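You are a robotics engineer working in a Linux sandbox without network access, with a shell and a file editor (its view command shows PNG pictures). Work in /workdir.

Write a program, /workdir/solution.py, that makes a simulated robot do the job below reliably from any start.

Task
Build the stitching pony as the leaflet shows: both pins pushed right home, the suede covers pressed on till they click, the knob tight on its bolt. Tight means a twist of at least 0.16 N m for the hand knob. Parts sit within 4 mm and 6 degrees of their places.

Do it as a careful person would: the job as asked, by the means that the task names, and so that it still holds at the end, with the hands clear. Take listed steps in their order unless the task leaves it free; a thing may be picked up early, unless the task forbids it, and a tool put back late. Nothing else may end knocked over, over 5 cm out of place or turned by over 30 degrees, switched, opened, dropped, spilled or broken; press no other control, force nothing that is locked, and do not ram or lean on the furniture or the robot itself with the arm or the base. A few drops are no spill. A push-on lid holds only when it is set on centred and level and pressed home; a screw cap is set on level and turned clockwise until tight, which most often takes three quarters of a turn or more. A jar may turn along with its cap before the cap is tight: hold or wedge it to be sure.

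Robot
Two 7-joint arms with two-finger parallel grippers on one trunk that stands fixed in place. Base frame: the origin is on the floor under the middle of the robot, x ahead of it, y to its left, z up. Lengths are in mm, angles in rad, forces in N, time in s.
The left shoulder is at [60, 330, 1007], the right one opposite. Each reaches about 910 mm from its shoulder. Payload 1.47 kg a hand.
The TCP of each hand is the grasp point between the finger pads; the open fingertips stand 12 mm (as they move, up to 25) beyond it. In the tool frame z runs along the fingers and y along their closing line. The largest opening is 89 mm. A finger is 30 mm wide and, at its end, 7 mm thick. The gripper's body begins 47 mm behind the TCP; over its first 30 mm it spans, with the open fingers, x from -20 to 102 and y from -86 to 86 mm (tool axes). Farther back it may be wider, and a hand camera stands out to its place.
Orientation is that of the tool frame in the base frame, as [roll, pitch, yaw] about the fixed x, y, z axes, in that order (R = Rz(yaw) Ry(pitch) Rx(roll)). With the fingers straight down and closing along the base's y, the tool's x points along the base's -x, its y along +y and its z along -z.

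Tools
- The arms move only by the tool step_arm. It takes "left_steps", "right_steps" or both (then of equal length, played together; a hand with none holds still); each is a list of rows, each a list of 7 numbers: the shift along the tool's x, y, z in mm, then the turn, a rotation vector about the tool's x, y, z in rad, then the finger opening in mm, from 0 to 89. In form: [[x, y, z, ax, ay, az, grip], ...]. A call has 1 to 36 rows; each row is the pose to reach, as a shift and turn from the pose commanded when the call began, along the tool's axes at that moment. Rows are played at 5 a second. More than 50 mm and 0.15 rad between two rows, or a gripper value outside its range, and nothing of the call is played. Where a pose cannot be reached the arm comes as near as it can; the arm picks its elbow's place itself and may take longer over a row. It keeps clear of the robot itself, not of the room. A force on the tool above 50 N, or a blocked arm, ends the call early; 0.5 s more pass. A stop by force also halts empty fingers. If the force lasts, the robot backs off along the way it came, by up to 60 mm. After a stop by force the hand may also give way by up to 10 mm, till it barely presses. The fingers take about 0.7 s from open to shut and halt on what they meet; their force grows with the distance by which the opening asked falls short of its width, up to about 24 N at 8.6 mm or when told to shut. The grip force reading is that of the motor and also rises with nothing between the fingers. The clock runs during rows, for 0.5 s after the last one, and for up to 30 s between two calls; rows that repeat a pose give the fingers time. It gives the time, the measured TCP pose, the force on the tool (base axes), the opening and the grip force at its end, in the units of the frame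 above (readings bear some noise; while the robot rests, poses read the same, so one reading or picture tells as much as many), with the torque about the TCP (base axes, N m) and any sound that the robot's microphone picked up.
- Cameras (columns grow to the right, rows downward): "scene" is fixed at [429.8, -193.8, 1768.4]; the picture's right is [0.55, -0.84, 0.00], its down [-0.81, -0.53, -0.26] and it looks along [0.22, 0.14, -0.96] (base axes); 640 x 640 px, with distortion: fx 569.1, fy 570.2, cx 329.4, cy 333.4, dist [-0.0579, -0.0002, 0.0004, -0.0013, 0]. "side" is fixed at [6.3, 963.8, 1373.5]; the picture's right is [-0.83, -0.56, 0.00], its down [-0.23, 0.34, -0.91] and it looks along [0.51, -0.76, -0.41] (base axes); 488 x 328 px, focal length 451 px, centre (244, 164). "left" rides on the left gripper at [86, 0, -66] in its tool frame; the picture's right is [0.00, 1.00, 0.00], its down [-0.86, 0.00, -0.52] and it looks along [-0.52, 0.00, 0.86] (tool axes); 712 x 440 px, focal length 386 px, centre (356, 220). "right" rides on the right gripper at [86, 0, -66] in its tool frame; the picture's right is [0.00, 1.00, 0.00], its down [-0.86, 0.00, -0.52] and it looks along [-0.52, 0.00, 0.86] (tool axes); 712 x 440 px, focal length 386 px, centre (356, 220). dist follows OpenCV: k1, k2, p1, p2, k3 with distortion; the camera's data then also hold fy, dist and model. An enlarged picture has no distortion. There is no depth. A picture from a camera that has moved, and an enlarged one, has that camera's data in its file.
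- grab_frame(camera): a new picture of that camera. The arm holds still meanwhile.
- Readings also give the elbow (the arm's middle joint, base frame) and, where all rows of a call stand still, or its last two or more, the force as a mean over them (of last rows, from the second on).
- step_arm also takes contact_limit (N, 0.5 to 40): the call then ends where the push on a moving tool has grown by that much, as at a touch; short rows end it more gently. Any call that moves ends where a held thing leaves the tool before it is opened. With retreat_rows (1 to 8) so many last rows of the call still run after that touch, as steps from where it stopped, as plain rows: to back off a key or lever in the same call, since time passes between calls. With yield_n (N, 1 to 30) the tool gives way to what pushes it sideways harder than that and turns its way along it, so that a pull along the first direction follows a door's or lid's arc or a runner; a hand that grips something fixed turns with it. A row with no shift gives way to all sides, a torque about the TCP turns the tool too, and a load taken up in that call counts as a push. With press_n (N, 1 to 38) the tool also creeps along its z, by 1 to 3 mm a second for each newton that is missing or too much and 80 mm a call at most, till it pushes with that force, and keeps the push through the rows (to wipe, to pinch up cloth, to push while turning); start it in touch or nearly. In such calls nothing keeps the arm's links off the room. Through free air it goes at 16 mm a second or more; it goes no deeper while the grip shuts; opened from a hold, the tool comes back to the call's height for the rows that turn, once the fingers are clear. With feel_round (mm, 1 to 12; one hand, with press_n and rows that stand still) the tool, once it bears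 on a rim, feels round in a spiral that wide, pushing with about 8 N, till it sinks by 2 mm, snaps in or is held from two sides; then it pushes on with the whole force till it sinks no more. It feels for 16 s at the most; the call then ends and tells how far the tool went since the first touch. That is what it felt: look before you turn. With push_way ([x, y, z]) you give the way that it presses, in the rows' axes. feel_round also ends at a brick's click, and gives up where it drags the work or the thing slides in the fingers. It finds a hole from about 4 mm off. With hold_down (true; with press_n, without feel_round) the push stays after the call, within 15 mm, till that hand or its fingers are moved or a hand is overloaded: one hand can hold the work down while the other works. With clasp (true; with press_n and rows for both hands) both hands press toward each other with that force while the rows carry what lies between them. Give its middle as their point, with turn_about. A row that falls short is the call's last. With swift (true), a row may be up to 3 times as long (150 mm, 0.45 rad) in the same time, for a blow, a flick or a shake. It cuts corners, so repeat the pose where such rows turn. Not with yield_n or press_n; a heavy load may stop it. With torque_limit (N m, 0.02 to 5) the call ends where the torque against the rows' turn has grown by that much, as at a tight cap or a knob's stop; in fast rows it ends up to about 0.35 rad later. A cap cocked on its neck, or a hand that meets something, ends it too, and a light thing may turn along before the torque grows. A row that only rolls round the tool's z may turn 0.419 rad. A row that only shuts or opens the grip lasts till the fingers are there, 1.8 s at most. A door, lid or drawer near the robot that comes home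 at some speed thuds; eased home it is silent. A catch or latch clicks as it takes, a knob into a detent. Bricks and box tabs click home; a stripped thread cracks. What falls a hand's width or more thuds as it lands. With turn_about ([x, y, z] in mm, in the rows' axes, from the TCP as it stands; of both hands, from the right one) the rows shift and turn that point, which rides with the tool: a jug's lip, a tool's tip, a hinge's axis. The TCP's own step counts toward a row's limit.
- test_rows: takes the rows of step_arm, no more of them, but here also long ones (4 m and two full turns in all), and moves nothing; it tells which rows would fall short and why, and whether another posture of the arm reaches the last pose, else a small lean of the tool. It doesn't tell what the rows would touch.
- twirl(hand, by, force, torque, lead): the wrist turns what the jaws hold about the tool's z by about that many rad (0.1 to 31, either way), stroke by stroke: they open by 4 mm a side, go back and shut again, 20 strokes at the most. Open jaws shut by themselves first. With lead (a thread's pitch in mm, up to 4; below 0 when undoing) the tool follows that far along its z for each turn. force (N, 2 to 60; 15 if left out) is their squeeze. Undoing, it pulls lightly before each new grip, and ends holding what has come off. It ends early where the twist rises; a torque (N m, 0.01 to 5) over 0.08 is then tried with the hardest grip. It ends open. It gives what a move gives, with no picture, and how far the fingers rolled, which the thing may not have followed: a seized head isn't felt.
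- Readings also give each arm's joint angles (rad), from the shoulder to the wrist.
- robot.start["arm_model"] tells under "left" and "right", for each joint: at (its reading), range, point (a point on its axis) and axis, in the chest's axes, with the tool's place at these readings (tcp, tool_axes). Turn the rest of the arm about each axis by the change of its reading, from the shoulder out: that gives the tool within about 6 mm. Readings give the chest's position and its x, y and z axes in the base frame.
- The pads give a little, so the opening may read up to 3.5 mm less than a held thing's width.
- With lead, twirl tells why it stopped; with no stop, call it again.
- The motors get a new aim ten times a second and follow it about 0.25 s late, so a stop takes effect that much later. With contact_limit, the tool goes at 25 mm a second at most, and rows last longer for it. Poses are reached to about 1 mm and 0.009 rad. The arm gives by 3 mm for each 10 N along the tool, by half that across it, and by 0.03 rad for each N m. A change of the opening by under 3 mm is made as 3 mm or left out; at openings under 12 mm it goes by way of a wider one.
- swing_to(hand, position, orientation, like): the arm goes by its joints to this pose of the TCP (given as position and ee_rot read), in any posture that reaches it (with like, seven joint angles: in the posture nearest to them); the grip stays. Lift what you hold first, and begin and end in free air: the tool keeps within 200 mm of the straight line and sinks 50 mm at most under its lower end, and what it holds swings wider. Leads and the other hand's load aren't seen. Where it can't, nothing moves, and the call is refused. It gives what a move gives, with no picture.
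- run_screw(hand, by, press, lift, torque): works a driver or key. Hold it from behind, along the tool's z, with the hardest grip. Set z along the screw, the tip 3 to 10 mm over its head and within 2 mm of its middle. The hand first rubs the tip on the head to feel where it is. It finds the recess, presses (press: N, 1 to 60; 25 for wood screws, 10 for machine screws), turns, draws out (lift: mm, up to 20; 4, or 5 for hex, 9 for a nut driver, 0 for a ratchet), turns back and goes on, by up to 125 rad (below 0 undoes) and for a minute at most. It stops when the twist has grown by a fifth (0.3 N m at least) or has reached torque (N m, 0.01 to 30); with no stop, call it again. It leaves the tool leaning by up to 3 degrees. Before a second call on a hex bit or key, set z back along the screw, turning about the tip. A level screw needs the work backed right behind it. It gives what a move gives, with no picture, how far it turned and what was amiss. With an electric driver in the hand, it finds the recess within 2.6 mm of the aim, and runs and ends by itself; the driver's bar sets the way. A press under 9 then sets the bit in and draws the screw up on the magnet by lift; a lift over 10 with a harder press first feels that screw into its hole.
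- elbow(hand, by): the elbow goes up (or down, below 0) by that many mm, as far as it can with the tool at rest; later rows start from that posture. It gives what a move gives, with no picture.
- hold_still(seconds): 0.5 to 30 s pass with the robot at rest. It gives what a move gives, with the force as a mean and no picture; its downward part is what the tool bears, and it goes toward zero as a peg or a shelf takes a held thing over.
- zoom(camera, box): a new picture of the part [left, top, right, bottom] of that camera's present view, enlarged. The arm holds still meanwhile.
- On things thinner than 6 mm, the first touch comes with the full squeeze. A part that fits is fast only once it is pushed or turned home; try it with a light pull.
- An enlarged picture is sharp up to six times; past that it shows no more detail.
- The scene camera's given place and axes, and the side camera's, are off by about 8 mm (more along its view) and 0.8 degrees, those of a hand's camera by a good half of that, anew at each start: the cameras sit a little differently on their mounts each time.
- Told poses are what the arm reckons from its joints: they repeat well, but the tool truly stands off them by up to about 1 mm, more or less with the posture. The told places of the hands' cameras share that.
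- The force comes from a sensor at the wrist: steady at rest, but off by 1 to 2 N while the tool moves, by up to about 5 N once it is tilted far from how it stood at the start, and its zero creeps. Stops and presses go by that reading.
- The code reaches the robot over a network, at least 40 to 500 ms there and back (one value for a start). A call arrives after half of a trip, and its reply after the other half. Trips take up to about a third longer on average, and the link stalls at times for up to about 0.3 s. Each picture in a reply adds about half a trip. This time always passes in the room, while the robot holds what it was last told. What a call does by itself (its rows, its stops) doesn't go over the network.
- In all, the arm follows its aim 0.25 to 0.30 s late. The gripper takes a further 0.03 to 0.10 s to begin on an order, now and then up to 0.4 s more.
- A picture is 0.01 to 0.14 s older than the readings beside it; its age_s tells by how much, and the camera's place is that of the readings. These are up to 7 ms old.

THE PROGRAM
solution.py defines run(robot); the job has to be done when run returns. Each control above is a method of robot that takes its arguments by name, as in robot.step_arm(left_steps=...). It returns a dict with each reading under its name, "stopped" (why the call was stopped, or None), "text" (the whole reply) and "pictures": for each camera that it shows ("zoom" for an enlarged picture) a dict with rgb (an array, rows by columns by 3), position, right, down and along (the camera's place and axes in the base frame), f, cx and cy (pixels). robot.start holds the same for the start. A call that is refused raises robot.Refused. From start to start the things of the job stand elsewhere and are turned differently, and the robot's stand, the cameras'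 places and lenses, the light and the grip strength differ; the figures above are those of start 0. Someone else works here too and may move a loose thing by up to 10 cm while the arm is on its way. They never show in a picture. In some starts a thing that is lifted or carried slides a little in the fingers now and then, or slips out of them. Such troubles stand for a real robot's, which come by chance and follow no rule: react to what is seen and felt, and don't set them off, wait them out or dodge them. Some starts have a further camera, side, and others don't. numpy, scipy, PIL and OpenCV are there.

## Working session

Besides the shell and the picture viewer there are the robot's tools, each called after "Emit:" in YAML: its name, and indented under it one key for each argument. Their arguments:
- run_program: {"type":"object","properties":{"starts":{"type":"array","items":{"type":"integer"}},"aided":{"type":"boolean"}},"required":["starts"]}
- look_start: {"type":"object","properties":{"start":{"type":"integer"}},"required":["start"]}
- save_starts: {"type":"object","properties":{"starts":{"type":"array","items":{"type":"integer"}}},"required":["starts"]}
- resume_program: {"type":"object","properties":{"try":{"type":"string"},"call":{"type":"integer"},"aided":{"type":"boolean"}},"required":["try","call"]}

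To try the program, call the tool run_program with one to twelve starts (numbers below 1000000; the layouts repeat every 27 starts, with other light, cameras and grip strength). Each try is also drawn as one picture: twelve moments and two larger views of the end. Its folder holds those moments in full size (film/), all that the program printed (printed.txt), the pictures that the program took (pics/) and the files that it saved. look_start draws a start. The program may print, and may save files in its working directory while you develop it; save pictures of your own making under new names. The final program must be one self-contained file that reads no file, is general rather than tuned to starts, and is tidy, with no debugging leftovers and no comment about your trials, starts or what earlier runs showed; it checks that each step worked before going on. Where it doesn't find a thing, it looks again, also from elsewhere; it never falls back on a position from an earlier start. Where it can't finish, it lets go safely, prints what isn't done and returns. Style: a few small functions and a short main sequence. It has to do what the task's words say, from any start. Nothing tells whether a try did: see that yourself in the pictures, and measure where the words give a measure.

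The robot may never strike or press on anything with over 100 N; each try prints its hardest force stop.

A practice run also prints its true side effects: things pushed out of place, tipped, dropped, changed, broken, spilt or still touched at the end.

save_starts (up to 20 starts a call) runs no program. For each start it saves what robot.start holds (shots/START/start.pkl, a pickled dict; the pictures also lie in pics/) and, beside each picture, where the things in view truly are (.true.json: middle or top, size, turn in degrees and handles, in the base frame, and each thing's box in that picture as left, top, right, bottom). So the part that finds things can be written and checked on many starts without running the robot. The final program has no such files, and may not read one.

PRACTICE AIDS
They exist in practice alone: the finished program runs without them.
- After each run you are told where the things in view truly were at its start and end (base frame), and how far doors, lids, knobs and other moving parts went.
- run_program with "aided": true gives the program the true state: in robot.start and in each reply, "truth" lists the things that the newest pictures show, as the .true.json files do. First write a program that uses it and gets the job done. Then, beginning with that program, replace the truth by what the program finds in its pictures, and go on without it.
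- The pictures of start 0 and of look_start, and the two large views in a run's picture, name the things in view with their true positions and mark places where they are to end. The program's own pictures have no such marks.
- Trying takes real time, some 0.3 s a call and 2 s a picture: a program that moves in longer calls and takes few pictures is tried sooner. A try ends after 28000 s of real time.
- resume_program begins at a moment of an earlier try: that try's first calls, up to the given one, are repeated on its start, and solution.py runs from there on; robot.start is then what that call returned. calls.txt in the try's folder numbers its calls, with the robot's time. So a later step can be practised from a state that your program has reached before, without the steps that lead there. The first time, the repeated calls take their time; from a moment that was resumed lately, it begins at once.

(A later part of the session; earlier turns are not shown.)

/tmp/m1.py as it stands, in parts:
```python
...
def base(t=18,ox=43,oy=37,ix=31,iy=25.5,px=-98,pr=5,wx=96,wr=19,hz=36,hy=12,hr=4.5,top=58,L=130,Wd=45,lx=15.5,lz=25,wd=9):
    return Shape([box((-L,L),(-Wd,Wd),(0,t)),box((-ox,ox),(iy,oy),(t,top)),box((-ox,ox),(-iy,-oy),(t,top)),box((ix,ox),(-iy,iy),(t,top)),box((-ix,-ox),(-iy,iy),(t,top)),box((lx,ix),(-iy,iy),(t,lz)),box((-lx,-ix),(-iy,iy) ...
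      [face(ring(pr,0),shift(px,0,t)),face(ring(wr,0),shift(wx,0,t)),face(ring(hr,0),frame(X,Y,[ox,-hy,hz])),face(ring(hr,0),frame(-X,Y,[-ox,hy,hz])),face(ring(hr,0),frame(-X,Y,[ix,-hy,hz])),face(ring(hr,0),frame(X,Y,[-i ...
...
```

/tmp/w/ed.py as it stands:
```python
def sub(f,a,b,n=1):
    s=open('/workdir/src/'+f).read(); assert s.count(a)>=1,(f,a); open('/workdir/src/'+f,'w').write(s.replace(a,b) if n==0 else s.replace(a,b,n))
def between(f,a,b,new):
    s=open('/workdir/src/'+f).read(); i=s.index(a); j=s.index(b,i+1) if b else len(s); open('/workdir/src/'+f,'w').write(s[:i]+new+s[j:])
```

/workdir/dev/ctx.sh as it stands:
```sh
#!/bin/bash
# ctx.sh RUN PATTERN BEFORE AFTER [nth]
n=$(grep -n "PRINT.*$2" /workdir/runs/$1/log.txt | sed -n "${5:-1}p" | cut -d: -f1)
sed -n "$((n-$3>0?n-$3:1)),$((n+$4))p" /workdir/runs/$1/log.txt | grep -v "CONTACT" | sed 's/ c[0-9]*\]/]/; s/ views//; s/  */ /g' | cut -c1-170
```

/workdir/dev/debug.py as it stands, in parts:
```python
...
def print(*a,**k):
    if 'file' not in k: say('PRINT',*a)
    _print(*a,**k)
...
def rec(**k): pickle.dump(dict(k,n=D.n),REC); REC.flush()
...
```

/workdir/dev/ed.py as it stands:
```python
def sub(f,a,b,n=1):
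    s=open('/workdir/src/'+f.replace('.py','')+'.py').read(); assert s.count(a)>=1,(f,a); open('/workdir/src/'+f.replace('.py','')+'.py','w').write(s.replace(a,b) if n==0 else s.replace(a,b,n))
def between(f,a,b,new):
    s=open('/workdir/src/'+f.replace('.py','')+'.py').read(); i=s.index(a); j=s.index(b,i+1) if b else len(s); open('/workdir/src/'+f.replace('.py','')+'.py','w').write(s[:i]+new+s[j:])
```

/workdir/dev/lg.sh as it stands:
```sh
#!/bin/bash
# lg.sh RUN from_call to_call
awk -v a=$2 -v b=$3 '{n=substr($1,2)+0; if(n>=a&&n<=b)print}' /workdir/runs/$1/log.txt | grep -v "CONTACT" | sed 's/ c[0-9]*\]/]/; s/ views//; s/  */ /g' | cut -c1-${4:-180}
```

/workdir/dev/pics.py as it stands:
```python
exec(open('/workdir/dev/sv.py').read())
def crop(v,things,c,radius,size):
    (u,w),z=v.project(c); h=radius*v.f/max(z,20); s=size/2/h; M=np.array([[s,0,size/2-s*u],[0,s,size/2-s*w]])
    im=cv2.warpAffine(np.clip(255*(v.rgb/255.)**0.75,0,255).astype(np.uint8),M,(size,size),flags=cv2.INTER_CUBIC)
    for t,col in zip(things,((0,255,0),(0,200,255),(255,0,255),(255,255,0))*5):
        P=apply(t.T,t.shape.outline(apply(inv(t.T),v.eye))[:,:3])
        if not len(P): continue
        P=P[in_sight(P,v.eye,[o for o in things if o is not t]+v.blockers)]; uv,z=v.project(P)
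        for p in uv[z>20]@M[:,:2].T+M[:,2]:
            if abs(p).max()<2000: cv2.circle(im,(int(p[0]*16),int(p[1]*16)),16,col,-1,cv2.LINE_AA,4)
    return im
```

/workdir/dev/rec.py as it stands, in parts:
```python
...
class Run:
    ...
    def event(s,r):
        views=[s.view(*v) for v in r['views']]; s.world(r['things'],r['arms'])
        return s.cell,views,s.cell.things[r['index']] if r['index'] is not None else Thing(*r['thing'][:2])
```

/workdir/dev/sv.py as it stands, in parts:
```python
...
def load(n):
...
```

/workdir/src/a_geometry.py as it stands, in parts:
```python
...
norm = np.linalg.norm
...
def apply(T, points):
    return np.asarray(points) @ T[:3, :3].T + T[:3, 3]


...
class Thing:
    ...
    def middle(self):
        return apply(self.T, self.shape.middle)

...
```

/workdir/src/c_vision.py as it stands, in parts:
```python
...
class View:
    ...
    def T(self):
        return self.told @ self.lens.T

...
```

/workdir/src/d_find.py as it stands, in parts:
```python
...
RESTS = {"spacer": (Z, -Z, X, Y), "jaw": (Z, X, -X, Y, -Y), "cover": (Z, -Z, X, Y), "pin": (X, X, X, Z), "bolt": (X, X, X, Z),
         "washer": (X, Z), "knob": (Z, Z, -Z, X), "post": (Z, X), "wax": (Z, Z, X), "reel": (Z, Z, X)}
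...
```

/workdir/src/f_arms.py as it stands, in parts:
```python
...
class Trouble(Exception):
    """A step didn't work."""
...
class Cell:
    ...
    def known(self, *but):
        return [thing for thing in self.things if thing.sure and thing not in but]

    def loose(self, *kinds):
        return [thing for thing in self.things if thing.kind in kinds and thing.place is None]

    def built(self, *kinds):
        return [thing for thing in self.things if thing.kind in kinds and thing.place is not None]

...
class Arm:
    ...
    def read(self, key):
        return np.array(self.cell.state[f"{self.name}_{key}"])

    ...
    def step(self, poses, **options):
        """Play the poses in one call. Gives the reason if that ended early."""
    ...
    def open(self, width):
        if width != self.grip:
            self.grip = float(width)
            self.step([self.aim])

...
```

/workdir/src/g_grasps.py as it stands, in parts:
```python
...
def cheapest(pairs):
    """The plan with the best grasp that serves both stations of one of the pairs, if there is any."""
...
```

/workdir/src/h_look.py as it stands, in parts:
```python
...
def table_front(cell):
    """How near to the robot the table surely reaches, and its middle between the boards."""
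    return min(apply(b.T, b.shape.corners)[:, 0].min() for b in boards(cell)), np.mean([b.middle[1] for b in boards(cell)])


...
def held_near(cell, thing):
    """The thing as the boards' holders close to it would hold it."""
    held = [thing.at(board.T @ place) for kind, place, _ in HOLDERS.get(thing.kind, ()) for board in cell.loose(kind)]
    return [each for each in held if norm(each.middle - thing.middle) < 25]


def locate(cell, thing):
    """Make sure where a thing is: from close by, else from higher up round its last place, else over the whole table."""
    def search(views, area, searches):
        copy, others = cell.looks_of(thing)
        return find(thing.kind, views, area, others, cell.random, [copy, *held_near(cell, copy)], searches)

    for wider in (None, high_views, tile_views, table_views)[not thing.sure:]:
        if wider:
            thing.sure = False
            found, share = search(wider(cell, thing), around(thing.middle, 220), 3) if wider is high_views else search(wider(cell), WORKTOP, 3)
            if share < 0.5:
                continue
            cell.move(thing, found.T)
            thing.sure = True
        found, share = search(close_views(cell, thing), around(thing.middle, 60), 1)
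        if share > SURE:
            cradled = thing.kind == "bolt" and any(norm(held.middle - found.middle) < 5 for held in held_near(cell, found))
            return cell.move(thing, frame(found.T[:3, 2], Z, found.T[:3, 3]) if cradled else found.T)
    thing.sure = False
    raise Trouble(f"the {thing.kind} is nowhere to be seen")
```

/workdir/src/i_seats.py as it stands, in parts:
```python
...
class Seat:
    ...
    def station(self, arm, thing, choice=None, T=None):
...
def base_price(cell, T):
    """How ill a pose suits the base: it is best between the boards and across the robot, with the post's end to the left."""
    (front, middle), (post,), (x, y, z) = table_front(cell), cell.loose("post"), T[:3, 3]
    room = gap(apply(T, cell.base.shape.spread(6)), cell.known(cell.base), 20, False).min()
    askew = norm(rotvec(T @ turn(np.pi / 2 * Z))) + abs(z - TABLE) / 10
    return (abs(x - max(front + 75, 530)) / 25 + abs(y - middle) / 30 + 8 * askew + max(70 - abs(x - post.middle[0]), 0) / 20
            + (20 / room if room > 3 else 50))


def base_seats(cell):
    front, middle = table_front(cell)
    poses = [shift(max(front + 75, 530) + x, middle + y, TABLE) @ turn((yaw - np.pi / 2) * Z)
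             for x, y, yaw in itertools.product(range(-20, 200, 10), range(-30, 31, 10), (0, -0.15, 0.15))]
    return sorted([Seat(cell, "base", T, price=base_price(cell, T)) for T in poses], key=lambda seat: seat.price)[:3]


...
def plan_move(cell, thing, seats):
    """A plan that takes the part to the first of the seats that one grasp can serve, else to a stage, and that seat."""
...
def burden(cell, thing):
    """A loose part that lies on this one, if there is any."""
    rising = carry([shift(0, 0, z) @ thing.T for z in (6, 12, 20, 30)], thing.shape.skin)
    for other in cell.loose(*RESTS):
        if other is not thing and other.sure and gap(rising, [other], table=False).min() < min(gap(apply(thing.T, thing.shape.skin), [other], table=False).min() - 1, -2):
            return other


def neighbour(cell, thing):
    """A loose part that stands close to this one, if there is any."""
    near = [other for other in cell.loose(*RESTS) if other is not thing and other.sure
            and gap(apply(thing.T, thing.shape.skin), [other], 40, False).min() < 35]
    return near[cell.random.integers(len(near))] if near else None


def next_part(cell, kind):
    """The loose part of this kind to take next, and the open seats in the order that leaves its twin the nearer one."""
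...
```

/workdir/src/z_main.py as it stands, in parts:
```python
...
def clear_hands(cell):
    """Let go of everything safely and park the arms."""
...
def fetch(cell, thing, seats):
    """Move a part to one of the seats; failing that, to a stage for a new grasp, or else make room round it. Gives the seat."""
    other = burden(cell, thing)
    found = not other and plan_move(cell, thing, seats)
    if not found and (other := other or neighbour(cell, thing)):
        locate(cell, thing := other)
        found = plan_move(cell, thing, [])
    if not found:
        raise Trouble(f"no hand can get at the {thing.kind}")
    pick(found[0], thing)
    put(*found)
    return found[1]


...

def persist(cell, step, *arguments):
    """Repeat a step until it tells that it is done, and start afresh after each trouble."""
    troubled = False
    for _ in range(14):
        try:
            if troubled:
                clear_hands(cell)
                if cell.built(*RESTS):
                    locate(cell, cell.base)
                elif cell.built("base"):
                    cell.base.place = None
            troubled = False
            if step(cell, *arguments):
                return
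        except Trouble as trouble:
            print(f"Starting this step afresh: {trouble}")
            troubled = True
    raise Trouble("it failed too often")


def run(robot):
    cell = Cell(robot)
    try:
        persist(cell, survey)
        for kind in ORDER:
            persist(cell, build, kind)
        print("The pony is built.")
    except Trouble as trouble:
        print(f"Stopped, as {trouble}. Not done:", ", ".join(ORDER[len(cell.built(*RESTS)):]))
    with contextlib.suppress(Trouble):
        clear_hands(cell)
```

```bash
cd /workdir; cat > /tmp/e1.py <<'EOF'
exec(open('dev/ed.py').read())
sub('h_look','''            cradled = thing.kind == "bolt" and any(norm(held.middle - found.middle) < 5 for held in held_near(cell, found))
''','''            square = thing.kind == "bolt" and np.abs(found.T[2, :2]).max() > 0.9
            cradled = square and any(norm(held.middle - found.middle) < 5 for held in held_near(cell, found))
''')
sub('i_seats','''8 * askew + max(70 - abs(x - post.middle[0]), 0) / 20
''','''8 * askew + max(70 - abs(x - post.middle[0]), 0) ** 2 / 400
''')
sub('i_seats','''def neighbour(cell, thing):''','''def hindrance(cell, thing, seats):
    """A loose part that keeps all hands from the seats, if there is any."""
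    def served():
        stations = [seat.station(arm, thing) for seat in seats for arm in seat.arms]
        return cheapest([(station, station) for station in stations])

    others = [other for other in cell.loose(*RESTS) if other is not thing and other.sure]
    try:
        for other in sorted(others, key=lambda other: -apply(other.T, other.shape.corners)[:, 2].max()) if not served() else ():
            other.sure = False
            if served():
                return other
    finally:
        for other in others:
            other.sure = True


def neighbour(cell, thing):''')
sub('z_main','''    other = burden(cell, thing)
''','''    other = burden(cell, thing) or hindrance(cell, thing, seats)
''')
between('z_main','def persist(','def run(','''def recover(cell, seen):
    """Clear the hands, and look again for what has got out of sight and for the base."""
    clear_hands(cell)
    if cell.built(*RESTS):
        locate(cell, cell.base)
    elif cell.built("base"):
        cell.base.place = None
    for thing in seen:
        if not thing.sure:
            with contextlib.suppress(Trouble):
                locate(cell, thing)


def persist(cell, step, *arguments):
    """Repeat a step until it tells that it is done, and start afresh after each trouble."""
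    troubled = False
    for _ in range(14):
        try:
            if troubled:
                recover(cell, seen)
            troubled, seen = False, cell.known()
            if step(cell, *arguments):
                return
        except Trouble as trouble:
            print(f"Starting this step afresh: {trouble}")
            troubled = True
    raise Trouble("it failed too often")


''')
EOF
cat dev/ed.py; python3 /tmp/e1.py; sed -n 95,135p src/z_main.py; cat /tmp/l4a.txt /tmp/l4b.txt
```

```text
def sub(f,a,b,n=1):
    s=open('/workdir/src/'+f.replace('.py','')+'.py').read(); assert s.count(a)>=1,(f,a); open('/workdir/src/'+f.replace('.py','')+'.py','w').write(s.replace(a,b) if n==0 else s.replace(a,b,n))
def between(f,a,b,new):
    s=open('/workdir/src/'+f.replace('.py','')+'.py').read(); i=s.index(a); j=s.index(b,i+1) if b else len(s); open('/workdir/src/'+f.replace('.py','')+'.py','w').write(s[:i]+new+s[j:])
        thing.T = cell.base.T @ seat.place
    cell.add(thing, seat.place)
    return True


def build(cell, kind):
    """Work toward one more part of this kind, on a base that lies well. Gives whether it is built."""
    return (cell.built("base") or lay_base(cell)) and install(cell, kind)


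def recover(cell, seen):
    """Clear the hands, and look again for what has got out of sight and for the base."""
    clear_hands(cell)
    if cell.built(*RESTS):
        locate(cell, cell.base)
    elif cell.built("base"):
        cell.base.place = None
    for thing in seen:
        if not thing.sure:
            with contextlib.suppress(Trouble):
                locate(cell, thing)


def persist(cell, step, *arguments):
    """Repeat a step until it tells that it is done, and start afresh after each trouble."""
    troubled = False
    for _ in range(14):
        try:
            if troubled:
                recover(cell, seen)
            troubled, seen = False, cell.known()
            if step(cell, *arguments):
                return
        except Trouble as trouble:
            print(f"Starting this step afresh: {trouble}")
            troubled = True
    raise Trouble("it failed too often")


def run(robot):
    cell = Cell(robot)
042_start112 14
042_start141 3
042_start176 37
042_start204 57
042_start232 55
040_start17 35
040_start18 52
040_start19 71
```

```bash
cd /workdir; cat > /tmp/e2.py <<'EOF'
exec(open('dev/ed.py').read())
between('i_seats','def hindrance(','def neighbour(','''def hindrance(cell, thing, seats):
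    """A loose part that keeps all hands from the seats, if there is any."""
    others = [other for other in cell.loose(*RESTS) if other is not thing and other.sure]
    others.sort(key=lambda other: -apply(other.T, other.shape.corners)[:, 2].max())
    for count, other in enumerate([None, *others]):
        stations = [seat.station(arm, thing) for seat in seats for arm in seat.arms]
        for station in stations:
            station.obstacles = cell.known(thing, *others[:count])
        if cheapest([(station, station) for station in stations]):
            return other


''')
EOF
python3 /tmp/e2.py
cat > /tmp/h1.py <<'EOF'
exec(open('/workdir/dev/rec.py').read())
import time,sys
np.set_printoptions(precision=1,suppress=True,linewidth=200)
R=Run('042_start204')
for r in R.recs:
    if r['what']=='find' and r['thing'][0]=='knob' and 540<r['n']<600:
        cell,views,thing=R.event(r); cell.front=table_front(cell)[0]
        knob,seats=next_part(cell,'knob'); t=time.time()
        h=hindrance(cell,knob,seats); print(r['n'],h and h.kind,time.time()-t)
        if h:
            t=time.time(); p=plan_move(cell,h,[]); print(p and (p[0].price,p[1].T[:3,3],p[1].T[2,:3],h.middle,cell.base.middle),time.time()-t)
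        break
for r in R.recs:
    if r['what']=='find' and r['thing'][0]=='base' and r['n']>40:
        cell,views,thing=R.event(r); cell.front=table_front(cell)[0]
        print(r['n'],[ (s.T[:3,3],round(s.price,1)) for s in base_seats(cell)],cell.loose('post')[0].middle); break
EOF
OMP_NUM_THREADS=1 OPENBLAS_NUM_THREADS=1 python3 /tmp/h1.py
```

```text
554 post 5.265984296798706
(np.float64(15.255293493182204), array([685.7, 142.7, 745. ]), array([1. , 0.1, 0. ]), array([ 544.2, -353.4,  785.2]), array([509.8,  16.5, 769. ])) 8.232594013214111
56 [(array([610. ,  13.8, 740. ]), np.float64(4.2)), (array([600. ,  13.8, 740. ]), np.float64(4.3)), (array([610. ,   3.8, 740. ]), np.float64(4.6))] [ 544.2 -353.4  785.2]
```

```bash
cd /workdir; grep -h "PRINT" runs/042_start{82,232,316,176,288,260}/log.txt | cut -c1-160; echo; bash dev/ctx.sh 042_start82 "PRINT.*base isn" 14 12 | cut -c1-200; bash dev/ctx.sh 042_start232 "PRINT.*no good hold" 8 10 | cut -c1-200
```

```text
[108 198s c53] PRINT Starting this step afresh: the base isn't where it was
[770 1291s c192] PRINT The pony is built.
[124 238s c54] PRINT Starting this step afresh: the right hand got no good hold on the jaw
[517 860s c144] PRINT Starting this step afresh: the bolt doesn't go in
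[945 1542s c226] PRINT The pony is built.
[736 1219s c186] PRINT Starting this step afresh: the post slipped out of the right hand
[767 1272s c198] PRINT Starting this step afresh: no hand can get at the post
[866 1441s c220] PRINT The pony is built.
[768 1283s c192] PRINT The pony is built.
[761 1199s c192] PRINT The pony is built.
[597 1002s c166] PRINT Starting this step afresh: the bolt doesn't go in
[815 1496s c210] PRINT Starting this step afresh: the bolt doesn't go in
[1236 2221s c295] PRINT The pony is built.

[3 7s] find board [ 635.4 -285.6 744.4] up [0.0, -0.0, 1.0] 0.84 1
[3 7s] find board [635.4 296.6 744.5] up [0.0, 0.0, 1.0] 0.73 1
[3 7s] find base [708.8 -9.7 769. ] up [0.0, 0.0, 1.0] 0.91 1 true[-0.2 4.3 -0. ]
[3 7s] find leaflet [1055.9 -107.9 874.1] up [-0.0, -0.0, 1.0] 0.63 1
[32 41s] find base [709.1 -13.9 769.7] up [0.0, 0.0, 1.0] 0.88 16 true[0.1 0.1 0.7]
[32 41s] find parts board [ 635.1 -290.5 754.5] up [-0.0, -0.0, 1.0] 0.77 8 true[ 0.1 -0.5 0.5]
[32 41s] find jaw board [635.1 290.2 758.9] up [0.0, 0.0, 1.0] 0.71 8 true[0.1 0.2 0.9]
[32 41s] find leaflet [1051.5 -111.7 875.6] up [-0.0, 0.0, 1.0] 0.68 16
[32 41s] find jaw [636.8 151. 757.1] up [-1.0, -0.0, -0.03] 0.81 15 true[ 0.8 -0. 0.1]
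[32 41s] find jaw [720.6 352.6 845.1] up [0.0, -0.0, 1.0] 0.87 15 true[ 0.6 -0.4 1.1]
[32 41s] find spacer [ 738.3 -171.3 777.7] up [-0.01, -0.0, 1.0] 0.78 15 true[ 0.3 -0.3 0.7]
[32 41s] find cover [557.8 178.2 756.9] up [0.98, -0.02, 0.19] 0.81 15 true[0.8 0.2 0.9]
[3 7s] find board [ 638.2 -238.7 744.5] up [-0.0, -0.0, 1.0] 0.86 1
[3 7s] find board [615. 339.8 744.5] up [0.0, -0.0, 1.0] 0.91 1
[3 7s] find base [649.5 37.8 769. ] up [0.0, 0.0, 1.0] 0.86 1 true[ 1.5 1.8 -0. ]
[3 7s] find leaflet [1078.3 34.8 874. ] up [-0.0, -0.0, 1.0] 0.73 1
[33 48s] find base [648.1 35.5 768.7] up [-0.0, -0.0, 1.0] 0.89 16 true[ 0.1 -0.5 -0.3]
[33 48s] find parts board [ 635.6 -240.8 753.8] up [-0.0, -0.0, 1.0] 0.81 8 true[ 0.6 -0.8 -0.2]
[33 48s] find jaw board [617.1 336.4 757.7] up [0.0, -0.0, 1.0] 0.66 8
[33 48s] find leaflet [1067.6 29.7 875.9] up [0.0, 0.0, 1.0] 0.74 16
[33 48s] find jaw [525.3 337. 769.7] up [-1.0, -0.0, 0.0] 0.83 15 true[ 0.3 0. -0.3]
[33 48s] find jaw [703.1 314.1 843.3] up [-0.0, -0.0, 1.0] 0.84 15 true[ 0.1 0.1 -0.7]
```

```bash
cd /workdir; bash dev/lg.sh 042_start82 60 130 200; echo; bash dev/lg.sh 042_start232 108 150 200; echo; bash dev/lg.sh 042_start316 725 830 200
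```

```text
[60 118s] grip base left price 2.2 w 75.5 z [0.5, -0.06, -0.87] -> [0.0, -0.5, -0.87] local [-0.3 -0. 46.6]
[64 123s] recheck base d[-1.1 -0.7 0.1] r[-0.6 -0.2 0.1] share 0.89/455 1 true[-1. -0.4 0.2]
[67 129s] width 76.0 F [ 0.6 0.9 -0.1]
[68 131s] PUT base STAGE [719.6 -0.1 740. ] up[0. 0. 1.]
[72 137s] load base tool d [-2.1 0.1 3.8] r [ 0. 0.8 -0.1] share 0.93/282 1 true[ 0.8 -0.4 0.7]
[74 142s] push 6 short 0.8 side [ 0.1 -0.5 0. ] F [-0.1 0.4 -1.5] w 76.0
[75 142s] load base tool d [-0.1 0. 0. ] r [-0. -0.1 -0. ] share 0.93/282 1 true[ 0.4 -0. 1.1]
[77 145s] rest base short 1.1 fast False
[77 145s] LAY_BASE
[77 145s] LOCATE base
[84 157s] find base [721. -0.8 768.7] up [-0.0, 0.0, 1.0] 0.85 2 true[ 1. 0.2 -0.3]
[84 157s] INSTALL spacer
[84 157s] LOCATE spacer
[90 166s] find spacer [ 738.3 -170.1 777.7] up [-0.0, 0.02, 1.0] 0.92 2 true[0.3 0.9 0.7]
[90 166s] grip spacer right price 3.1 w 30 z [0.5, 0.14, -0.86] -> [0.5, -0.0, -0.87] local [-0. -1.7 62.9]
[96 179s] recheck spacer d[ 0. -0.3 0.1] r[ 0.2 0. -0. ] share 0.86/59 1 true[0.3 0.6 0.8]
[99 185s] width 30.0 F [-0.1 -0.1 0.6]
[100 188s] PUT spacer
[107 196s] recheck base d[0. 0. 0.] r[0. 0. 0.] share 0.16/876 2 true[-29. 7.2 -0.3]
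[108 198s] PRINT Starting this step afresh: the base isn't where it was
[108 198s] CLEAR_HANDS
[112 208s] SET_DOWN
[112 208s] PUT spacer STAGE [ 608.6 -106.1 740. ] up[0. 0. 1.]
[115 212s] load spacer tool d [-0.6 0. -0.6] r [-0. -0.8 0. ] share 0.57/72 1 true[-0.1 1.6 1.7]
[117 216s] push 6 short 1.7 side [ 0.5 -0.1 0. ] F [0.5 0. 0.7] w 30.0
[118 216s] load spacer tool d [-0.1 0. -0.1] r [-0. -0.1 0. ] share 0.58/72 1 true[-0.1 1.3 1.5]
[120 220s] rest spacer short 1.5 fast False
[122 223s] LAY_BASE
[122 223s] LOCATE base
[127 230s] find base [751.4 -7.3 768.2] up [-0.0, 0.0, 1.0] 0.90 2 true[ 1.4 0.7 -0.8]
[127 230s] grip base right price 3.4 w 75.5 z [0.0, 0.71, -0.71] -> [-0.0, 0.71, -0.71] local [ 0.5 0. 46.5]

[108 198s] recheck base d[-0.1 -0.1 0.1] r[-0. -0.1 0.1] share 0.93/1359 3 true[0.3 0.3 0.3]
[108 198s] recheck spacer d[ 0.1 -0.1 -0.2] r[-0.2 0.1 -0. ] share 0.93/183 3 true[-0.6 0.2 0.5]
[108 198s] rest spacer short 0.2 fast False
[108 198s] checkpoint 108
[108 198s] INSTALL jaw
[108 198s] LOCATE jaw
[116 214s] find jaw [524.4 336.3 770.4] up [-1.0, -0.0, -0.0] 0.86 2 true[-0.6 -0.7 0.4]
[117 224s] grip jaw right price 3.7 w 50 z [0.66, 0.26, -0.71] -> [-0.01, 0.71, -0.71] local [ -4.5 -0. 119.5]
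[121 231s] recheck jaw d[ 0.7 0.6 -0.2] r[-0.2 0.3 -0. ] share 0.88/234 1 true[ 0.2 -0.1 0.2]
[124 238s] width 63.3 F [-0.1 0.7 -0.3]
[124 238s] PRINT Starting this step afresh: the right hand got no good hold on the jaw
[124 238s] CLEAR_HANDS
[127 246s] LOCATE base
[131 252s] find base [555.4 49.1 777.3] up [0.0, -0.0, 1.0] 0.88 2 true[-0.6 0.1 8.3]
[131 252s] INSTALL jaw
[131 252s] LOCATE jaw
[137 262s] find jaw [525.2 337.1 770.2] up [-1.0, -0.01, 0.0] 0.85 2 true[-0.8 -0.9 0.2]
[138 271s] grip jaw right price 3.7 w 50 z [0.65, 0.27, -0.71] -> [-0.0, 0.71, -0.71] local [ -1.5 -0. 144.5]
[141 275s] recheck jaw d[1. 0.6 0. ] r[-0.2 0.2 -0.1] share 0.85/198 1 true[ 0.2 -0.3 0.2]
[144 281s] width 50.0 F [-0.4 0.6 -0.3]
[145 283s] PUT jaw

[726 1196s] find post [ 556. -320.8 784.4] up [0.0, 0.01, 1.0] 0.88 2 true[-1. 1.2 0.4]
[726 1196s] grip post right price 2.3 w 10 z [0.22, 0.14, -0.97] -> [0.13, -0.22, -0.97] local [-2.2 0. 66.4]
[730 1207s] recheck post d[-0.6 0.4 -0.5] r[-0.2 -0.4 -0. ] share 0.83/93 1 true[-1.6 1.5 -0.2]
[733 1212s] width 10.0 F [-0.2 -0.6 -0.7]
[734 1214s] PUT post
[735 1214s] REFUSED swing_to was refused: it found no way there; nothing moved
[736 1219s] > heard: thud, thud | stopped in row 21 (right hand): the held thing left the tool
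[736 1219s] PRINT Starting this step afresh: the post slipped out of the right hand
[736 1219s] CLEAR_HANDS
[739 1226s] LOCATE base
[745 1234s] find base [509. 29. 851.5] up [-0.0, 0.0, 1.0] 0.79 2 true[-0. 1. 82.5]
[745 1234s] INSTALL post
[745 1234s] LOCATE post
[758 1254s] find post [464.4 2.1 793. ] up [0.16, 0.28, 0.95] 0.66 4 true[-78.6 24.1 30. ]
[767 1272s] find post [516.6 -22.6 769. ] up [0.49, -0.03, 0.87] 0.71 2 true[-26.4 -0.6 6. ]
[767 1272s] PRINT Starting this step afresh: no hand can get at the post
[767 1272s] CLEAR_HANDS
[770 1286s] LOCATE base
[777 1296s] find base [508.4 28.8 850.9] up [-0.0, 0.0, 1.0] 0.83 2 true[-0.6 0.8 81.9]
[777 1296s] INSTALL post
[777 1296s] LOCATE post
[786 1312s] find post [544.4 -26. 772.2] up [0.83, -0.39, 0.4] 0.74 2 true[ 1.4 -4. 9.2]
[786 1312s] grip post right price 8.2 w 10 z [-0.41, 0.52, -0.75] -> [1.0, 0.0, 0.0] local [ 10.4 -18.1 5. ]
[791 1325s] recheck post d[ 0.3 0. -0.5] r[0. 0.3 0.2] share 0.58/123 1 true[ 1.8 -4. 8.7]
[794 1331s] width 9.5 F [1.4 0.6 1. ]
[795 1333s] PUT post
[809 1351s] recheck base d[-0.1 0.2 -0.4] r[-0. 0.1 -0.2] share 0.84/1663 3 true[-0.6 -0.6 -0. ]
[809 1351s] load post tool d [1.1 1.1 7.9] r [ 0.2 22.9 -1.5] share 0.81/228 3 true[-0.1 1. 1.2]
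[811 1357s] push 6 short 11.9 side [0.6 0.9 0. ] F [-2.1 -1.9 -2.8] w 9.5
[815 1358s] recheck base d[-0.1 0.3 0.3] r[-0. 0. -0.] share 0.85/1708 3 true[-0.7 -0.3 0.3]
[815 1358s] load post tool d [-0. 0. -0.] r [0. 0. 0.] share 0.80/182 3 true[0.1 0.6 0.2]
[817 1363s] push 6 short 11.6 side [0.2 0.8 0. ] F [-2.2 -1.7 -3.2] w 9.5
[821 1364s] recheck base d[-0.2 -0.1 -0. ] r[ 0. 0. -0.] share 0.85/1698 3 true[-0.9 -0.5 0.2]
[821 1364s] load post tool d [-0.1 0. -0.1] r [ 0. -0. 0.] share 0.81/182 3 true[-0.4 0.7 0.4]
[823 1370s] push 6 short -0.2 side [-0.4 -0.2 -0. ] F [-1.3 -2. -3. ] w 9.5
[826 1370s] recheck base d[-0. 0.5 -0. ] r[-0. 0. 0.] share 0.85/1702 3 true[-0.9 -0. 0.2]
[826 1370s] load post tool d [-0.1 -0. 0. ] r [0. 0.1 0. ] share 0.77/135 3 true[-0.2 0.5 0.2]
```

```bash
cd /workdir; sleep 420; cat /tmp/l4a.txt /tmp/l4b.txt | wc -l
```

```text
29
```

```bash
cd /workdir; sleep 45; cat > /tmp/a4.py <<'EOF'
import pickle,glob,numpy as np
from numpy.linalg import norm
np.set_printoptions(precision=1,suppress=True,linewidth=220)
E=sum([pickle.load(open(f,'rb')) for f in sorted(glob.glob('/tmp/load4_*.pkl'))],[])
print(len(E))
def show(e,s,name):
    k,m=s['kept'],s[name]
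    print(e['run'][:3]+e['run'][9:].rjust(4),str(e['n']).rjust(4),e['kind'].ljust(6),'F' if e['first'] else ' ','B' if e['busy'] else ' ',len(k['per']),name,f"kept {k['share']:.2f} err {norm(k['err']):4.1f} | {m['share']:.2f} err {norm(m['err']):4.1f} gain {m['ev']-k['ev']:4.0f} per",np.subtract(m['per'],k['per']).round().astype(int),m['cnt'],'d',m['d'],'r',m['r'],f"pen {m['pen']:.0f}")
if __name__=='__main__':
    for key in ('all','own'):
        print('== far',key)
        for e in E:
            if key in e:
                s=e[key]; k,m=s['kept'],s['far']
                if norm(m['d'])>8 and (m['ev']-k['ev']>0) or norm(k['err'])>12 and e['kind']!='base': show(e,s,'far')
EOF
python3 /tmp/a4.py | cut -c1-190
```

```text
1481
== far all
040   1  147 jaw    F   3 far kept 0.47 err  2.4 | 0.52 err 17.5 gain    4 per [ 27   3 -11] [85, 143, 168] d [15.5  0.8  3.4] r [-0.   0.2  0. ] pen 0
040  16  713 post   F   1 far kept 0.54 err  2.6 | 0.75 err 12.3 gain    1 per [16] [67] d [-5.9  0.  10. ] r [0.3 3.6 0. ] pen 2
040  19  159 jaw    F   1 far kept 0.45 err 23.0 | 0.81 err  1.1 gain   43 per [58] [153] d [12.6  0.2 20.2] r [-0.   1.3  0. ] pen 1
040  19  163 jaw        1 far kept 0.47 err 23.1 | 0.81 err  0.7 gain   41 per [56] [153] d [12.4  0.2 20.3] r [-0.   0.8  0. ] pen -0
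040  19  167 jaw        1 far kept 0.48 err 23.8 | 0.82 err  0.5 gain   40 per [55] [153] d [12.2  0.2 20.4] r [-0.   0.3  0. ] pen -0
040  19  171 jaw        1 far kept 0.49 err 23.3 | 0.82 err  0.5 gain   39 per [54] [153] d [12.1  0.1 20.4] r [-0.  0.  0.] pen -1
040  19  175 jaw        1 far kept 0.50 err 23.2 | 0.82 err  0.5 gain   38 per [53] [153] d [12.1  0.1 20.4] r [-0.  0.  0.] pen -1
040  19  179 jaw        1 far kept 0.50 err 23.6 | 0.83 err  0.4 gain   39 per [54] [153] d [12.1  0.1 20.4] r [-0.   0.1  0. ] pen 0
040  19  183 jaw        1 far kept 0.50 err 23.3 | 0.81 err  0.9 gain   37 per [52] [153] d [12.1  0.1 20.4] r [-0.   0.2  0. ] pen -1
040  19  187 jaw        1 far kept 0.50 err 23.7 | 0.82 err  0.6 gain   37 per [52] [153] d [12.2  0.1 20.4] r [-0.   0.2  0. ] pen -1
040  19  191 jaw        1 far kept 0.50 err 23.0 | 0.82 err  0.8 gain   38 per [53] [153] d [12.1  0.  20.4] r [-0.   0.3  0. ] pen -1
040  19  195 jaw        1 far kept 0.50 err 22.8 | 0.82 err  0.8 gain   38 per [53] [153] d [12.1  0.  20.3] r [-0.   0.3  0. ] pen -1
040  19  199 jaw        1 far kept 0.50 err 23.5 | 0.82 err  0.8 gain   38 per [53] [153] d [12.1  0.  20.4] r [-0.   0.3  0. ] pen 3
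040  19  203 jaw        1 far kept 0.50 err 23.5 | 0.82 err  0.2 gain   38 per [53] [153] d [12.1  0.  20.4] r [-0.   0.3  0. ] pen -2
040  19  207 jaw        1 far kept 0.50 err 23.3 | 0.82 err  0.9 gain   38 per [53] [153] d [12.1  0.  20.3] r [-0.   0.3  0. ] pen -0
040  19  222 jaw        3 far kept 0.50 err 23.7 | 0.82 err  0.9 gain  166 per [41 73 67] [129, 193, 243] d [11.8 -0.1 19.3] r [ 0.1 -0.2 -0.1] pen 1
040  19  228 jaw        3 far kept 0.56 err 23.6 | 0.84 err  1.2 gain  122 per [17 64 56] [95, 195, 213] d [12.3  0.  19.7] r [ 0.1  0.9 -0.1] pen 0
040  19  234 jaw        3 far kept 0.56 err 23.4 | 0.83 err  0.8 gain  118 per [ 9 65 59] [97, 191, 211] d [12.3  0.1 19.7] r [ 0.1  0.4 -0.1] pen 1
040  19  240 jaw        3 far kept 0.55 err 23.5 | 0.82 err  1.0 gain  119 per [ 9 65 60] [96, 194, 212] d [12.4  0.2 20. ] r [ 0.1  0.4 -0.1] pen 1
040  19  246 jaw        3 far kept 0.53 err 23.4 | 0.82 err  0.3 gain  129 per [16 64 64] [97, 191, 210] d [12.6  0.2 19.7] r [ 0.1  0.2 -0.1] pen 0
040  19  252 jaw        3 far kept 0.55 err 23.4 | 0.83 err  0.9 gain  121 per [ 7 64 65] [97, 190, 209] d [12.7  0.2 19.6] r [ 0.   0.6 -0.1] pen 1
040  19  258 jaw        3 far kept 0.52 err 23.4 | 0.79 err  0.3 gain  125 per [ 8 66 66] [95, 191, 243] d [12.4  0.1 19.7] r [ 0.1  0.3 -0.1] pen 1
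040  19  264 jaw        3 far kept 0.52 err 23.4 | 0.79 err  1.2 gain  124 per [ 6 62 71] [95, 188, 244] d [12.1  0.2 19.4] r [ 0.1  0.4 -0.1] pen 1
040  19  270 jaw        3 far kept 0.53 err 23.5 | 0.79 err  1.5 gain  121 per [ 6 61 69] [95, 186, 244] d [12.3  0.1 19. ] r [ 0.   0.3 -0.1] pen 0
040  19  276 jaw        3 far kept 0.51 err 23.4 | 0.78 err  0.9 gain  124 per [ 6 63 70] [95, 186, 244] d [12.2  0.2 19.2] r [ 0.1  0.3 -0.1] pen 0
040  19  282 jaw        3 far kept 0.53 err 23.4 | 0.78 err  1.0 gain  112 per [ 3 57 68] [95, 186, 244] d [12.3  0.2 19.2] r [ 0.   0.6 -0.1] pen 1
040  19  288 jaw        3 far kept 0.50 err 22.8 | 0.78 err  1.3 gain  136 per [14 64 73] [95, 187, 244] d [12.3  0.2 19. ] r [ 0.   0.3 -0.1] pen 0
040  19  294 jaw        3 far kept 0.52 err 23.7 | 0.78 err  1.5 gain  115 per [ 8 52 71] [95, 174, 244] d [12.3  0.2 19.1] r [ 0.   0.7 -0.1] pen 0
040   4  200 jaw    F   2 far kept 0.64 err  2.0 | 0.69 err 10.2 gain   10 per [31 -6] [158, 152] d [ 4.9  1.1 10.4] r [-0.1 -0.5  0. ] pen 3
040   4  797 post   F   3 far kept 0.52 err  2.5 | 0.76 err 22.0 gain   16 per [20 10  1] [60, 51, 11] d [-18.6  -0.   15.3] r [-0.   0.1  0.1] pen -8
040   4  827 post       3 far kept 0.68 err  6.3 | 0.86 err 23.8 gain    0 per [14  1  0] [69, 28, 0] d [-20.5   0.1  21.6] r [ 0.1 -1.9 -0.1] pen -14
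040   4  833 post       3 far kept 0.66 err  6.5 | 0.86 err 23.9 gain    1 per [11  3  1] [65, 28, 0] d [-20.4   0.1  21.6] r [ 0.  -2.3 -0.1] pen -14
040   4  851 post       3 far kept 0.60 err  6.2 | 0.82 err 23.7 gain    2 per [11  3  3] [49, 29, 0] d [-20.1   0.   21.5] r [-0.2 -3.1 -0.1] pen -14
040   4  885 post       1 far kept 0.54 err  9.7 | 0.86 err 20.4 gain   22 per [37] [95] d [-19.7  -0.   21.8] r [ 0.2 -2.5  0.2] pen -14
040   4  889 post       1 far kept 0.55 err  9.7 | 0.88 err 20.4 gain   25 per [40] [101] d [-19.6  -0.1  21.8] r [ 0.2 -2.6  0.3] pen -16
040   6  430 cover      3 far kept 0.44 err  1.4 | 0.58 err 17.4 gain   20 per [-15  44   5] [0, 132, 107] d [ 3.3 -0.  16.9] r [ 0.2 -0.8 -0.1] pen -1
041 200  169 jaw    F   3 far kept 0.60 err  1.2 | 0.63 err  8.1 gain    1 per [  9 -29  36] [62, 229, 235] d [8.5 1.1 3.5] r [-0.   0.3  0. ] pen 5
041 228  342 cover  F   1 far kept 0.52 err  1.4 | 0.76 err 10.9 gain   17 per [32] [120] d [-7.7 -0.3  9.6] r [ 0.6 -3.6 -0.5] pen 0
041 228  345 cover      1 far kept 0.55 err  1.3 | 0.79 err 10.7 gain   17 per [32] [120] d [-7.4 -0.4  9.2] r [ 0.8 -3.4 -0.5] pen -10
041  29  691 wax    F   3 far kept 0.68 err  3.9 | 0.71 err  5.6 gain    3 per [ 7 -7 12] [113, 77, 82] d [-7.9 -0.1  3. ] r [ 0.2 -2.4  0.3] pen 6
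041  34  918 bolt   F   1 far kept 0.20 err  2.8 | 0.57 err 21.6 gain   19 per [34] [113] d [-15.    0.2  18.6] r [-0.3 -2.6 -0.2] pen -12
041  34  921 bolt       1 far kept 0.25 err  2.8 | 0.53 err 21.7 gain   10 per [25] [103] d [-14.8   0.2  18.9] r [-0.1 -1.1 -0.4] pen -22
041  86  184 jaw    F   3 far kept 0.71 err  1.8 | 0.72 err 16.0 gain    4 per [15 -3  6] [199, 86, 113] d [-0.9 -0.4 17.8] r [ 0.  -0.4 -0. ] pen -0
042 112  210 jaw    F   3 far kept 0.46 err  4.8 | 0.63 err 10.2 gain   65 per [22  7 51] [62, 160, 226] d [12.7 -0.7  7.7] r [ 0.  -1.1 -0. ] pen 2
042 141   96 spacer F   2 far kept 0.28 err 20.3 | 0.89 err  1.9 gain  105 per [40 80] [76, 130] d [-6.  -0.4 18. ] r [0.  7.6 0. ] pen 0
042 232  188 jaw    F   2 far kept 0.64 err  6.1 | 0.79 err  6.5 gain   13 per [15 13] [64, 102] d [11.1 -0.4  4.5] r [ 0.  -1.3 -0. ] pen 1
042 232  531 bolt       3 far kept 0.63 err  5.2 | 0.67 err  5.2 gain    8 per [ 13  20 -10] [98, 180, 184] d [ 4.  -0.3  9.3] r [ 0.  -2.3  0.2] pen 2
042 232  899 post   F   2 far kept 0.53 err  1.1 | 0.62 err 11.9 gain    3 per [ 8 10] [83, 77] d [ 7.2 -0.9 10.4] r [ 1.3  3.1 -1.1] pen 2
042 260  142 jaw    F   3 far kept 0.56 err  2.0 | 0.72 err 16.4 gain   63 per [39 37  3] [196, 71, 155] d [ 0.3 -1.  16.9] r [0.1 0.3 0. ] pen 1
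042 260  609 bolt       2 far kept 0.40 err  7.3 | 0.49 err  4.7 gain    8 per [ 3 21] [96, 184] d [ 5.   1.3 10.8] r [-0.5  0.2 -1.2] pen 3
042 316  174 jaw    F   1 far kept 0.56 err  8.7 | 0.71 err 39.9 gain   11 per [26] [147] d [25.9 -0.1 41.1] r [-0.   0.8  0. ] pen -2
042  54  196 jaw    F   2 far kept 0.43 err  1.8 | 0.57 err  8.3 gain   19 per [32  0] [158, 69] d [ 0.8 -0.8  9.8] r [0.1 0.2 0. ] pen 4
042  54  230 jaw    F   3 far kept 0.45 err 14.2 | 0.85 err  0.7 gain  232 per [97 68 82] [126, 192, 297] d [10.4 -1.3  8.9] r [ 0.1 -0.8 -0.1] pen 1
042  54  569 knob   F   3 far kept 0.38 err 14.3 | 0.72 err  1.7 gain  101 per [51 22 43] [132, 100, 113] d [-0.1 -0.  12.6] r [-0.3 -1.3  0.1] pen 2
042  54  582 knob     B 3 far kept 0.39 err 13.9 | 0.78 err  2.0 gain   80 per [49  0 47] [133, 0, 111] d [ 0.5 -0.  12.8] r [-0.3 -0.9 -0.1] pen 1
042  54  589 knob     B 3 far kept 0.30 err 14.5 | 0.77 err  1.6 gain  103 per [60  0 58] [136, 0, 123] d [ 1.  -0.2 13.4] r [ 0.2  3.  -0.4] pen -2
042  54  596 knob     B 3 far kept 0.33 err 14.9 | 0.77 err  1.7 gain   95 per [56  0 53] [136, 0, 120] d [ 0.8 -0.3 13.6] r [ 0.6  3.  -0.4] pen -2
042  54  603 knob     B 3 far kept 0.37 err 15.3 | 0.77 err  1.0 gain   88 per [52  0 51] [136, 0, 122] d [ 0.9 -0.2 14.2] r [ 0.3  2.3 -0.4] pen -1
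042  54  610 knob     B 3 far kept 0.37 err 15.2 | 0.77 err  1.2 gain   86 per [55  0 46] [135, 0, 114] d [ 1.3 -0.2 14.4] r [ 0.1  1.7 -0.3] pen -2
042  54  617 knob     B 3 far kept 0.37 err 15.3 | 0.77 err  0.6 gain   87 per [56  0 46] [136, 0, 118] d [ 1.3 -0.1 14.6] r [ 0.1  2.1 -0.3] pen -1
042  54  624 knob     B 3 far kept 0.36 err 15.8 | 0.79 err  1.5 gain   90 per [57  0 48] [136, 0, 111] d [ 1.2 -0.1 14.8] r [-0.   1.7 -0.2] pen -0
042  54  631 knob     B 3 far kept 0.34 err 14.9 | 0.78 err  0.4 gain   94 per [59  0 50] [135, 0, 117] d [ 1.1 -0.  15.1] r [-0.2  1.6  0. ] pen -1
042  54  638 knob     B 3 far kept 0.36 err 15.6 | 0.78 err  1.4 gain   92 per [60  0 47] [136, 0, 120] d [ 1.3 -0.1 14.6] r [-0.1  2.  -0.2] pen -1
042  54  645 knob     B 3 far kept 0.37 err 15.2 | 0.75 err  2.0 gain   79 per [51  0 43] [136, 0, 111] d [ 1.5  0.  14.3] r [-0.5  1.6  0.1] pen -1
042  54  652 knob     B 3 far kept 0.36 err 15.5 | 0.78 err  0.7 gain   90 per [59  0 46] [137, 0, 117] d [ 1.1 -0.  14.6] r [-0.3  2.2 -0.1] pen -1
042  54  659 knob     B 3 far kept 0.34 err 15.6 | 0.76 err  3.9 gain   88 per [51  0 52] [136, 0, 110] d [ 2.8  0.  13.2] r [-0.6  1.7  0.2] pen -2
042  54  666 knob     B 3 far kept 0.36 err 15.5 | 0.79 err  1.7 gain   92 per [61  0 46] [137, 0, 113] d [ 1.9 -0.1 14.4] r [-0.1  2.5 -0.1] pen -1
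042  54  681 knob       1 far kept 0.38 err 16.3 | 0.78 err  1.8 gain   41 per [56] [137] d [ 1.7 -0.1 14.6] r [0. 2. 0.] pen 1
042  54  684 knob       1 far kept 0.31 err  3.3 | 0.60 err 14.0 gain   22 per [34] [100] d [-1.1 -0.  10.4] r [-0.  -1.2  0.1] pen -6
042  82  727 post   F   2 far kept 0.35 err  2.3 | 0.56 err 17.4 gain   11 per [ 4 22] [68, 48] d [15.3  1.  10.6] r [-0.9  1.   1.6] pen -3
== far own
040   1  147 jaw    F   1 far kept 0.34 err  3.3 | 0.65 err 18.4 gain   11 per [26] [86] d [16.5  0.8  3.2] r [-0.  -0.8  0. ] pen -1
040   1  227 jaw    F   1 far kept 0.48 err  0.8 | 0.70 err 32.3 gain    7 per [22] [92] d [36.9 -0.9 37.7] r [-0.   0.4 -0. ] pen -2
040   1  436 cover  F   1 far kept 0.73 err  1.3 | 0.79 err 10.8 gain    3 per [17] [94] d [-8.8 -0.   6.9] r [ 0.2 -0.4  0. ] pen 1
040  16  166 jaw    F   1 far kept 0.47 err  2.1 | 0.75 err 15.2 gain   10 per [25] [82] d [14.8  0.6  8.5] r [-0.  -0.5  0. ] pen -0
040  17  134 jaw    F   1 far kept 0.33 err  6.7 | 0.51 err 20.9 gain   17 per [32] [205] d [ 0.4 -0.  23.1] r [-0.  -0.7  0. ] pen -0
040  17  167 jaw    F   1 far kept 0.50 err  1.8 | 0.56 err 16.4 gain    0 per [15] [198] d [-0.   0.7 16.7] r [-0.   0.7 -0. ] pen 2
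040  19  487 cover  F   1 far kept 0.48 err  4.0 | 0.63 err 19.3 gain    5 per [20] [131] d [-22.8   0.   -5. ] r [ 0.4  3.6 -0.3] pen -4
040   4  200 jaw    F   1 far kept 0.39 err  2.0 | 0.65 err 40.5 gain   25 per [40] [161] d [19.2  1.  37.1] r [-0.  -0.2  0. ] pen -3
040   4  246 jaw    F   1 far kept 0.36 err  1.1 | 0.66 err 39.5 gain   17 per [32] [105] d [28.6  1.  29.6] r [0.  0.4 0. ] pen -1
040   4  797 post   F   1 far kept 0.51 err  2.5 | 0.82 err 10.6 gain   10 per [25] [69] d [-9.4 -0.1  8.4] r [0.8 1.6 0.4] pen 4
041 172  132 jaw    F   1 far kept 0.51 err  0.5 | 0.74 err 11.7 gain    0 per [15] [62] d [10.  -0.7  5.8] r [ 0.   0.3 -0.1] pen 3
041  29  129 jaw    F   1 far kept 0.30 err  0.8 | 0.66 err 46.9 gain   15 per [30] [84] d [40.1 -0.8 24.3] r [-0.   1.4 -0. ] pen -1
041  29  179 jaw    F   1 far kept 0.55 err  1.3 | 0.70 err 37.6 gain    8 per [23] [139] d [20.8 -0.7 35.6] r [ 0.  -0.8 -0. ] pen -1
041  34  134 jaw    F   1 far kept 0.50 err  1.5 | 0.62 err 52.5 gain    5 per [20] [139] d [46.   0.5 26.9] r [-0.  -2.1  0. ] pen -5
041  34  180 jaw    F   1 far kept 0.45 err  2.1 | 0.67 err 37.6 gain   21 per [36] [157] d [20.8  0.9 36.7] r [-0.  -0.3  0. ] pen -1
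041  34  216 pin    F   1 far kept 0.50 err  1.4 | 0.63 err  8.6 gain    3 per [18] [115] d [2.9 0.7 9.9] r [-0.2 -2.5 -0.7] pen 9
042 112  210 jaw    F   1 far kept 0.36 err  4.9 | 0.73 err 10.1 gain    9 per [24] [62] d [13.  -0.7  7.3] r [ 0.  -2.2 -0. ] pen 4
042 141   96 spacer F   1 far kept 0.29 err 20.4 | 0.89 err  1.8 gain   28 per [43] [76] d [-6.  -0.4 18.1] r [0.  7.7 0. ] pen 0
042 176  172 jaw    F   1 far kept 0.60 err  1.1 | 0.66 err 17.7 gain    4 per [19] [198] d [ 1.  -0.6 17.7] r [ 0.   0.4 -0. ] pen 1
042 176  491 washer F   1 far kept 0.42 err  4.6 | 0.78 err  8.8 gain   20 per [32] [83] d [-1.4  0.   9. ] r [-0.   4.2 -0.1] pen 16
042 204  332 cover  F   1 far kept 0.76 err  3.0 | 0.82 err  5.7 gain    3 per [12] [142] d [-5.9 -0.1  6.3] r [ 0.1 -1.7  0.2] pen 16
042 232  155 jaw    F   1 far kept 0.25 err  2.0 | 0.63 err 14.9 gain   28 per [43] [124] d [10.  -1.1 11.7] r [ 0.   0.6 -0.1] pen 1
042 232  188 jaw    F   1 far kept 0.51 err  6.2 | 0.82 err  3.9 gain   11 per [21] [64] d [ 8.6 -0.4  3.2] r [ 0.  -0.7 -0. ] pen 4
042 260  142 jaw    F   1 far kept 0.44 err  1.8 | 0.63 err 11.5 gain   18 per [33] [176] d [ 0.3 -0.8 12. ] r [ 0.1 -0.3 -0. ] pen 2
042 260  179 jaw    F   1 far kept 0.58 err  1.3 | 0.70 err 19.7 gain    7 per [22] [163] d [-1.3 -0.4 18.4] r [0.  1.6 0. ] pen 1
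042 288  384 cover  F   1 far kept 0.72 err  0.9 | 0.81 err  8.4 gain    6 per [15] [140] d [-7.3 -0.   5.4] r [ 0.  -1.1  0. ] pen 13
042  54  196 jaw    F   1 far kept 0.32 err  1.5 | 0.46 err 11.8 gain    7 per [22] [160] d [-3.2 -0.3 12.6] r [0.  0.6 0. ] pen 1
042  54  230 jaw    F   1 far kept 0.09 err 14.0 | 0.90 err  1.4 gain   84 per [99] [126] d [10.1 -1.3  9.8] r [ 0.  -0.5 -0.1] pen 0
042  54  569 knob   F   1 far kept 0.41 err 13.9 | 0.79 err  2.0 gain   38 per [53] [132] d [ 0.1 -0.  12.4] r [-0.1 -1.3  0.1] pen 2
```

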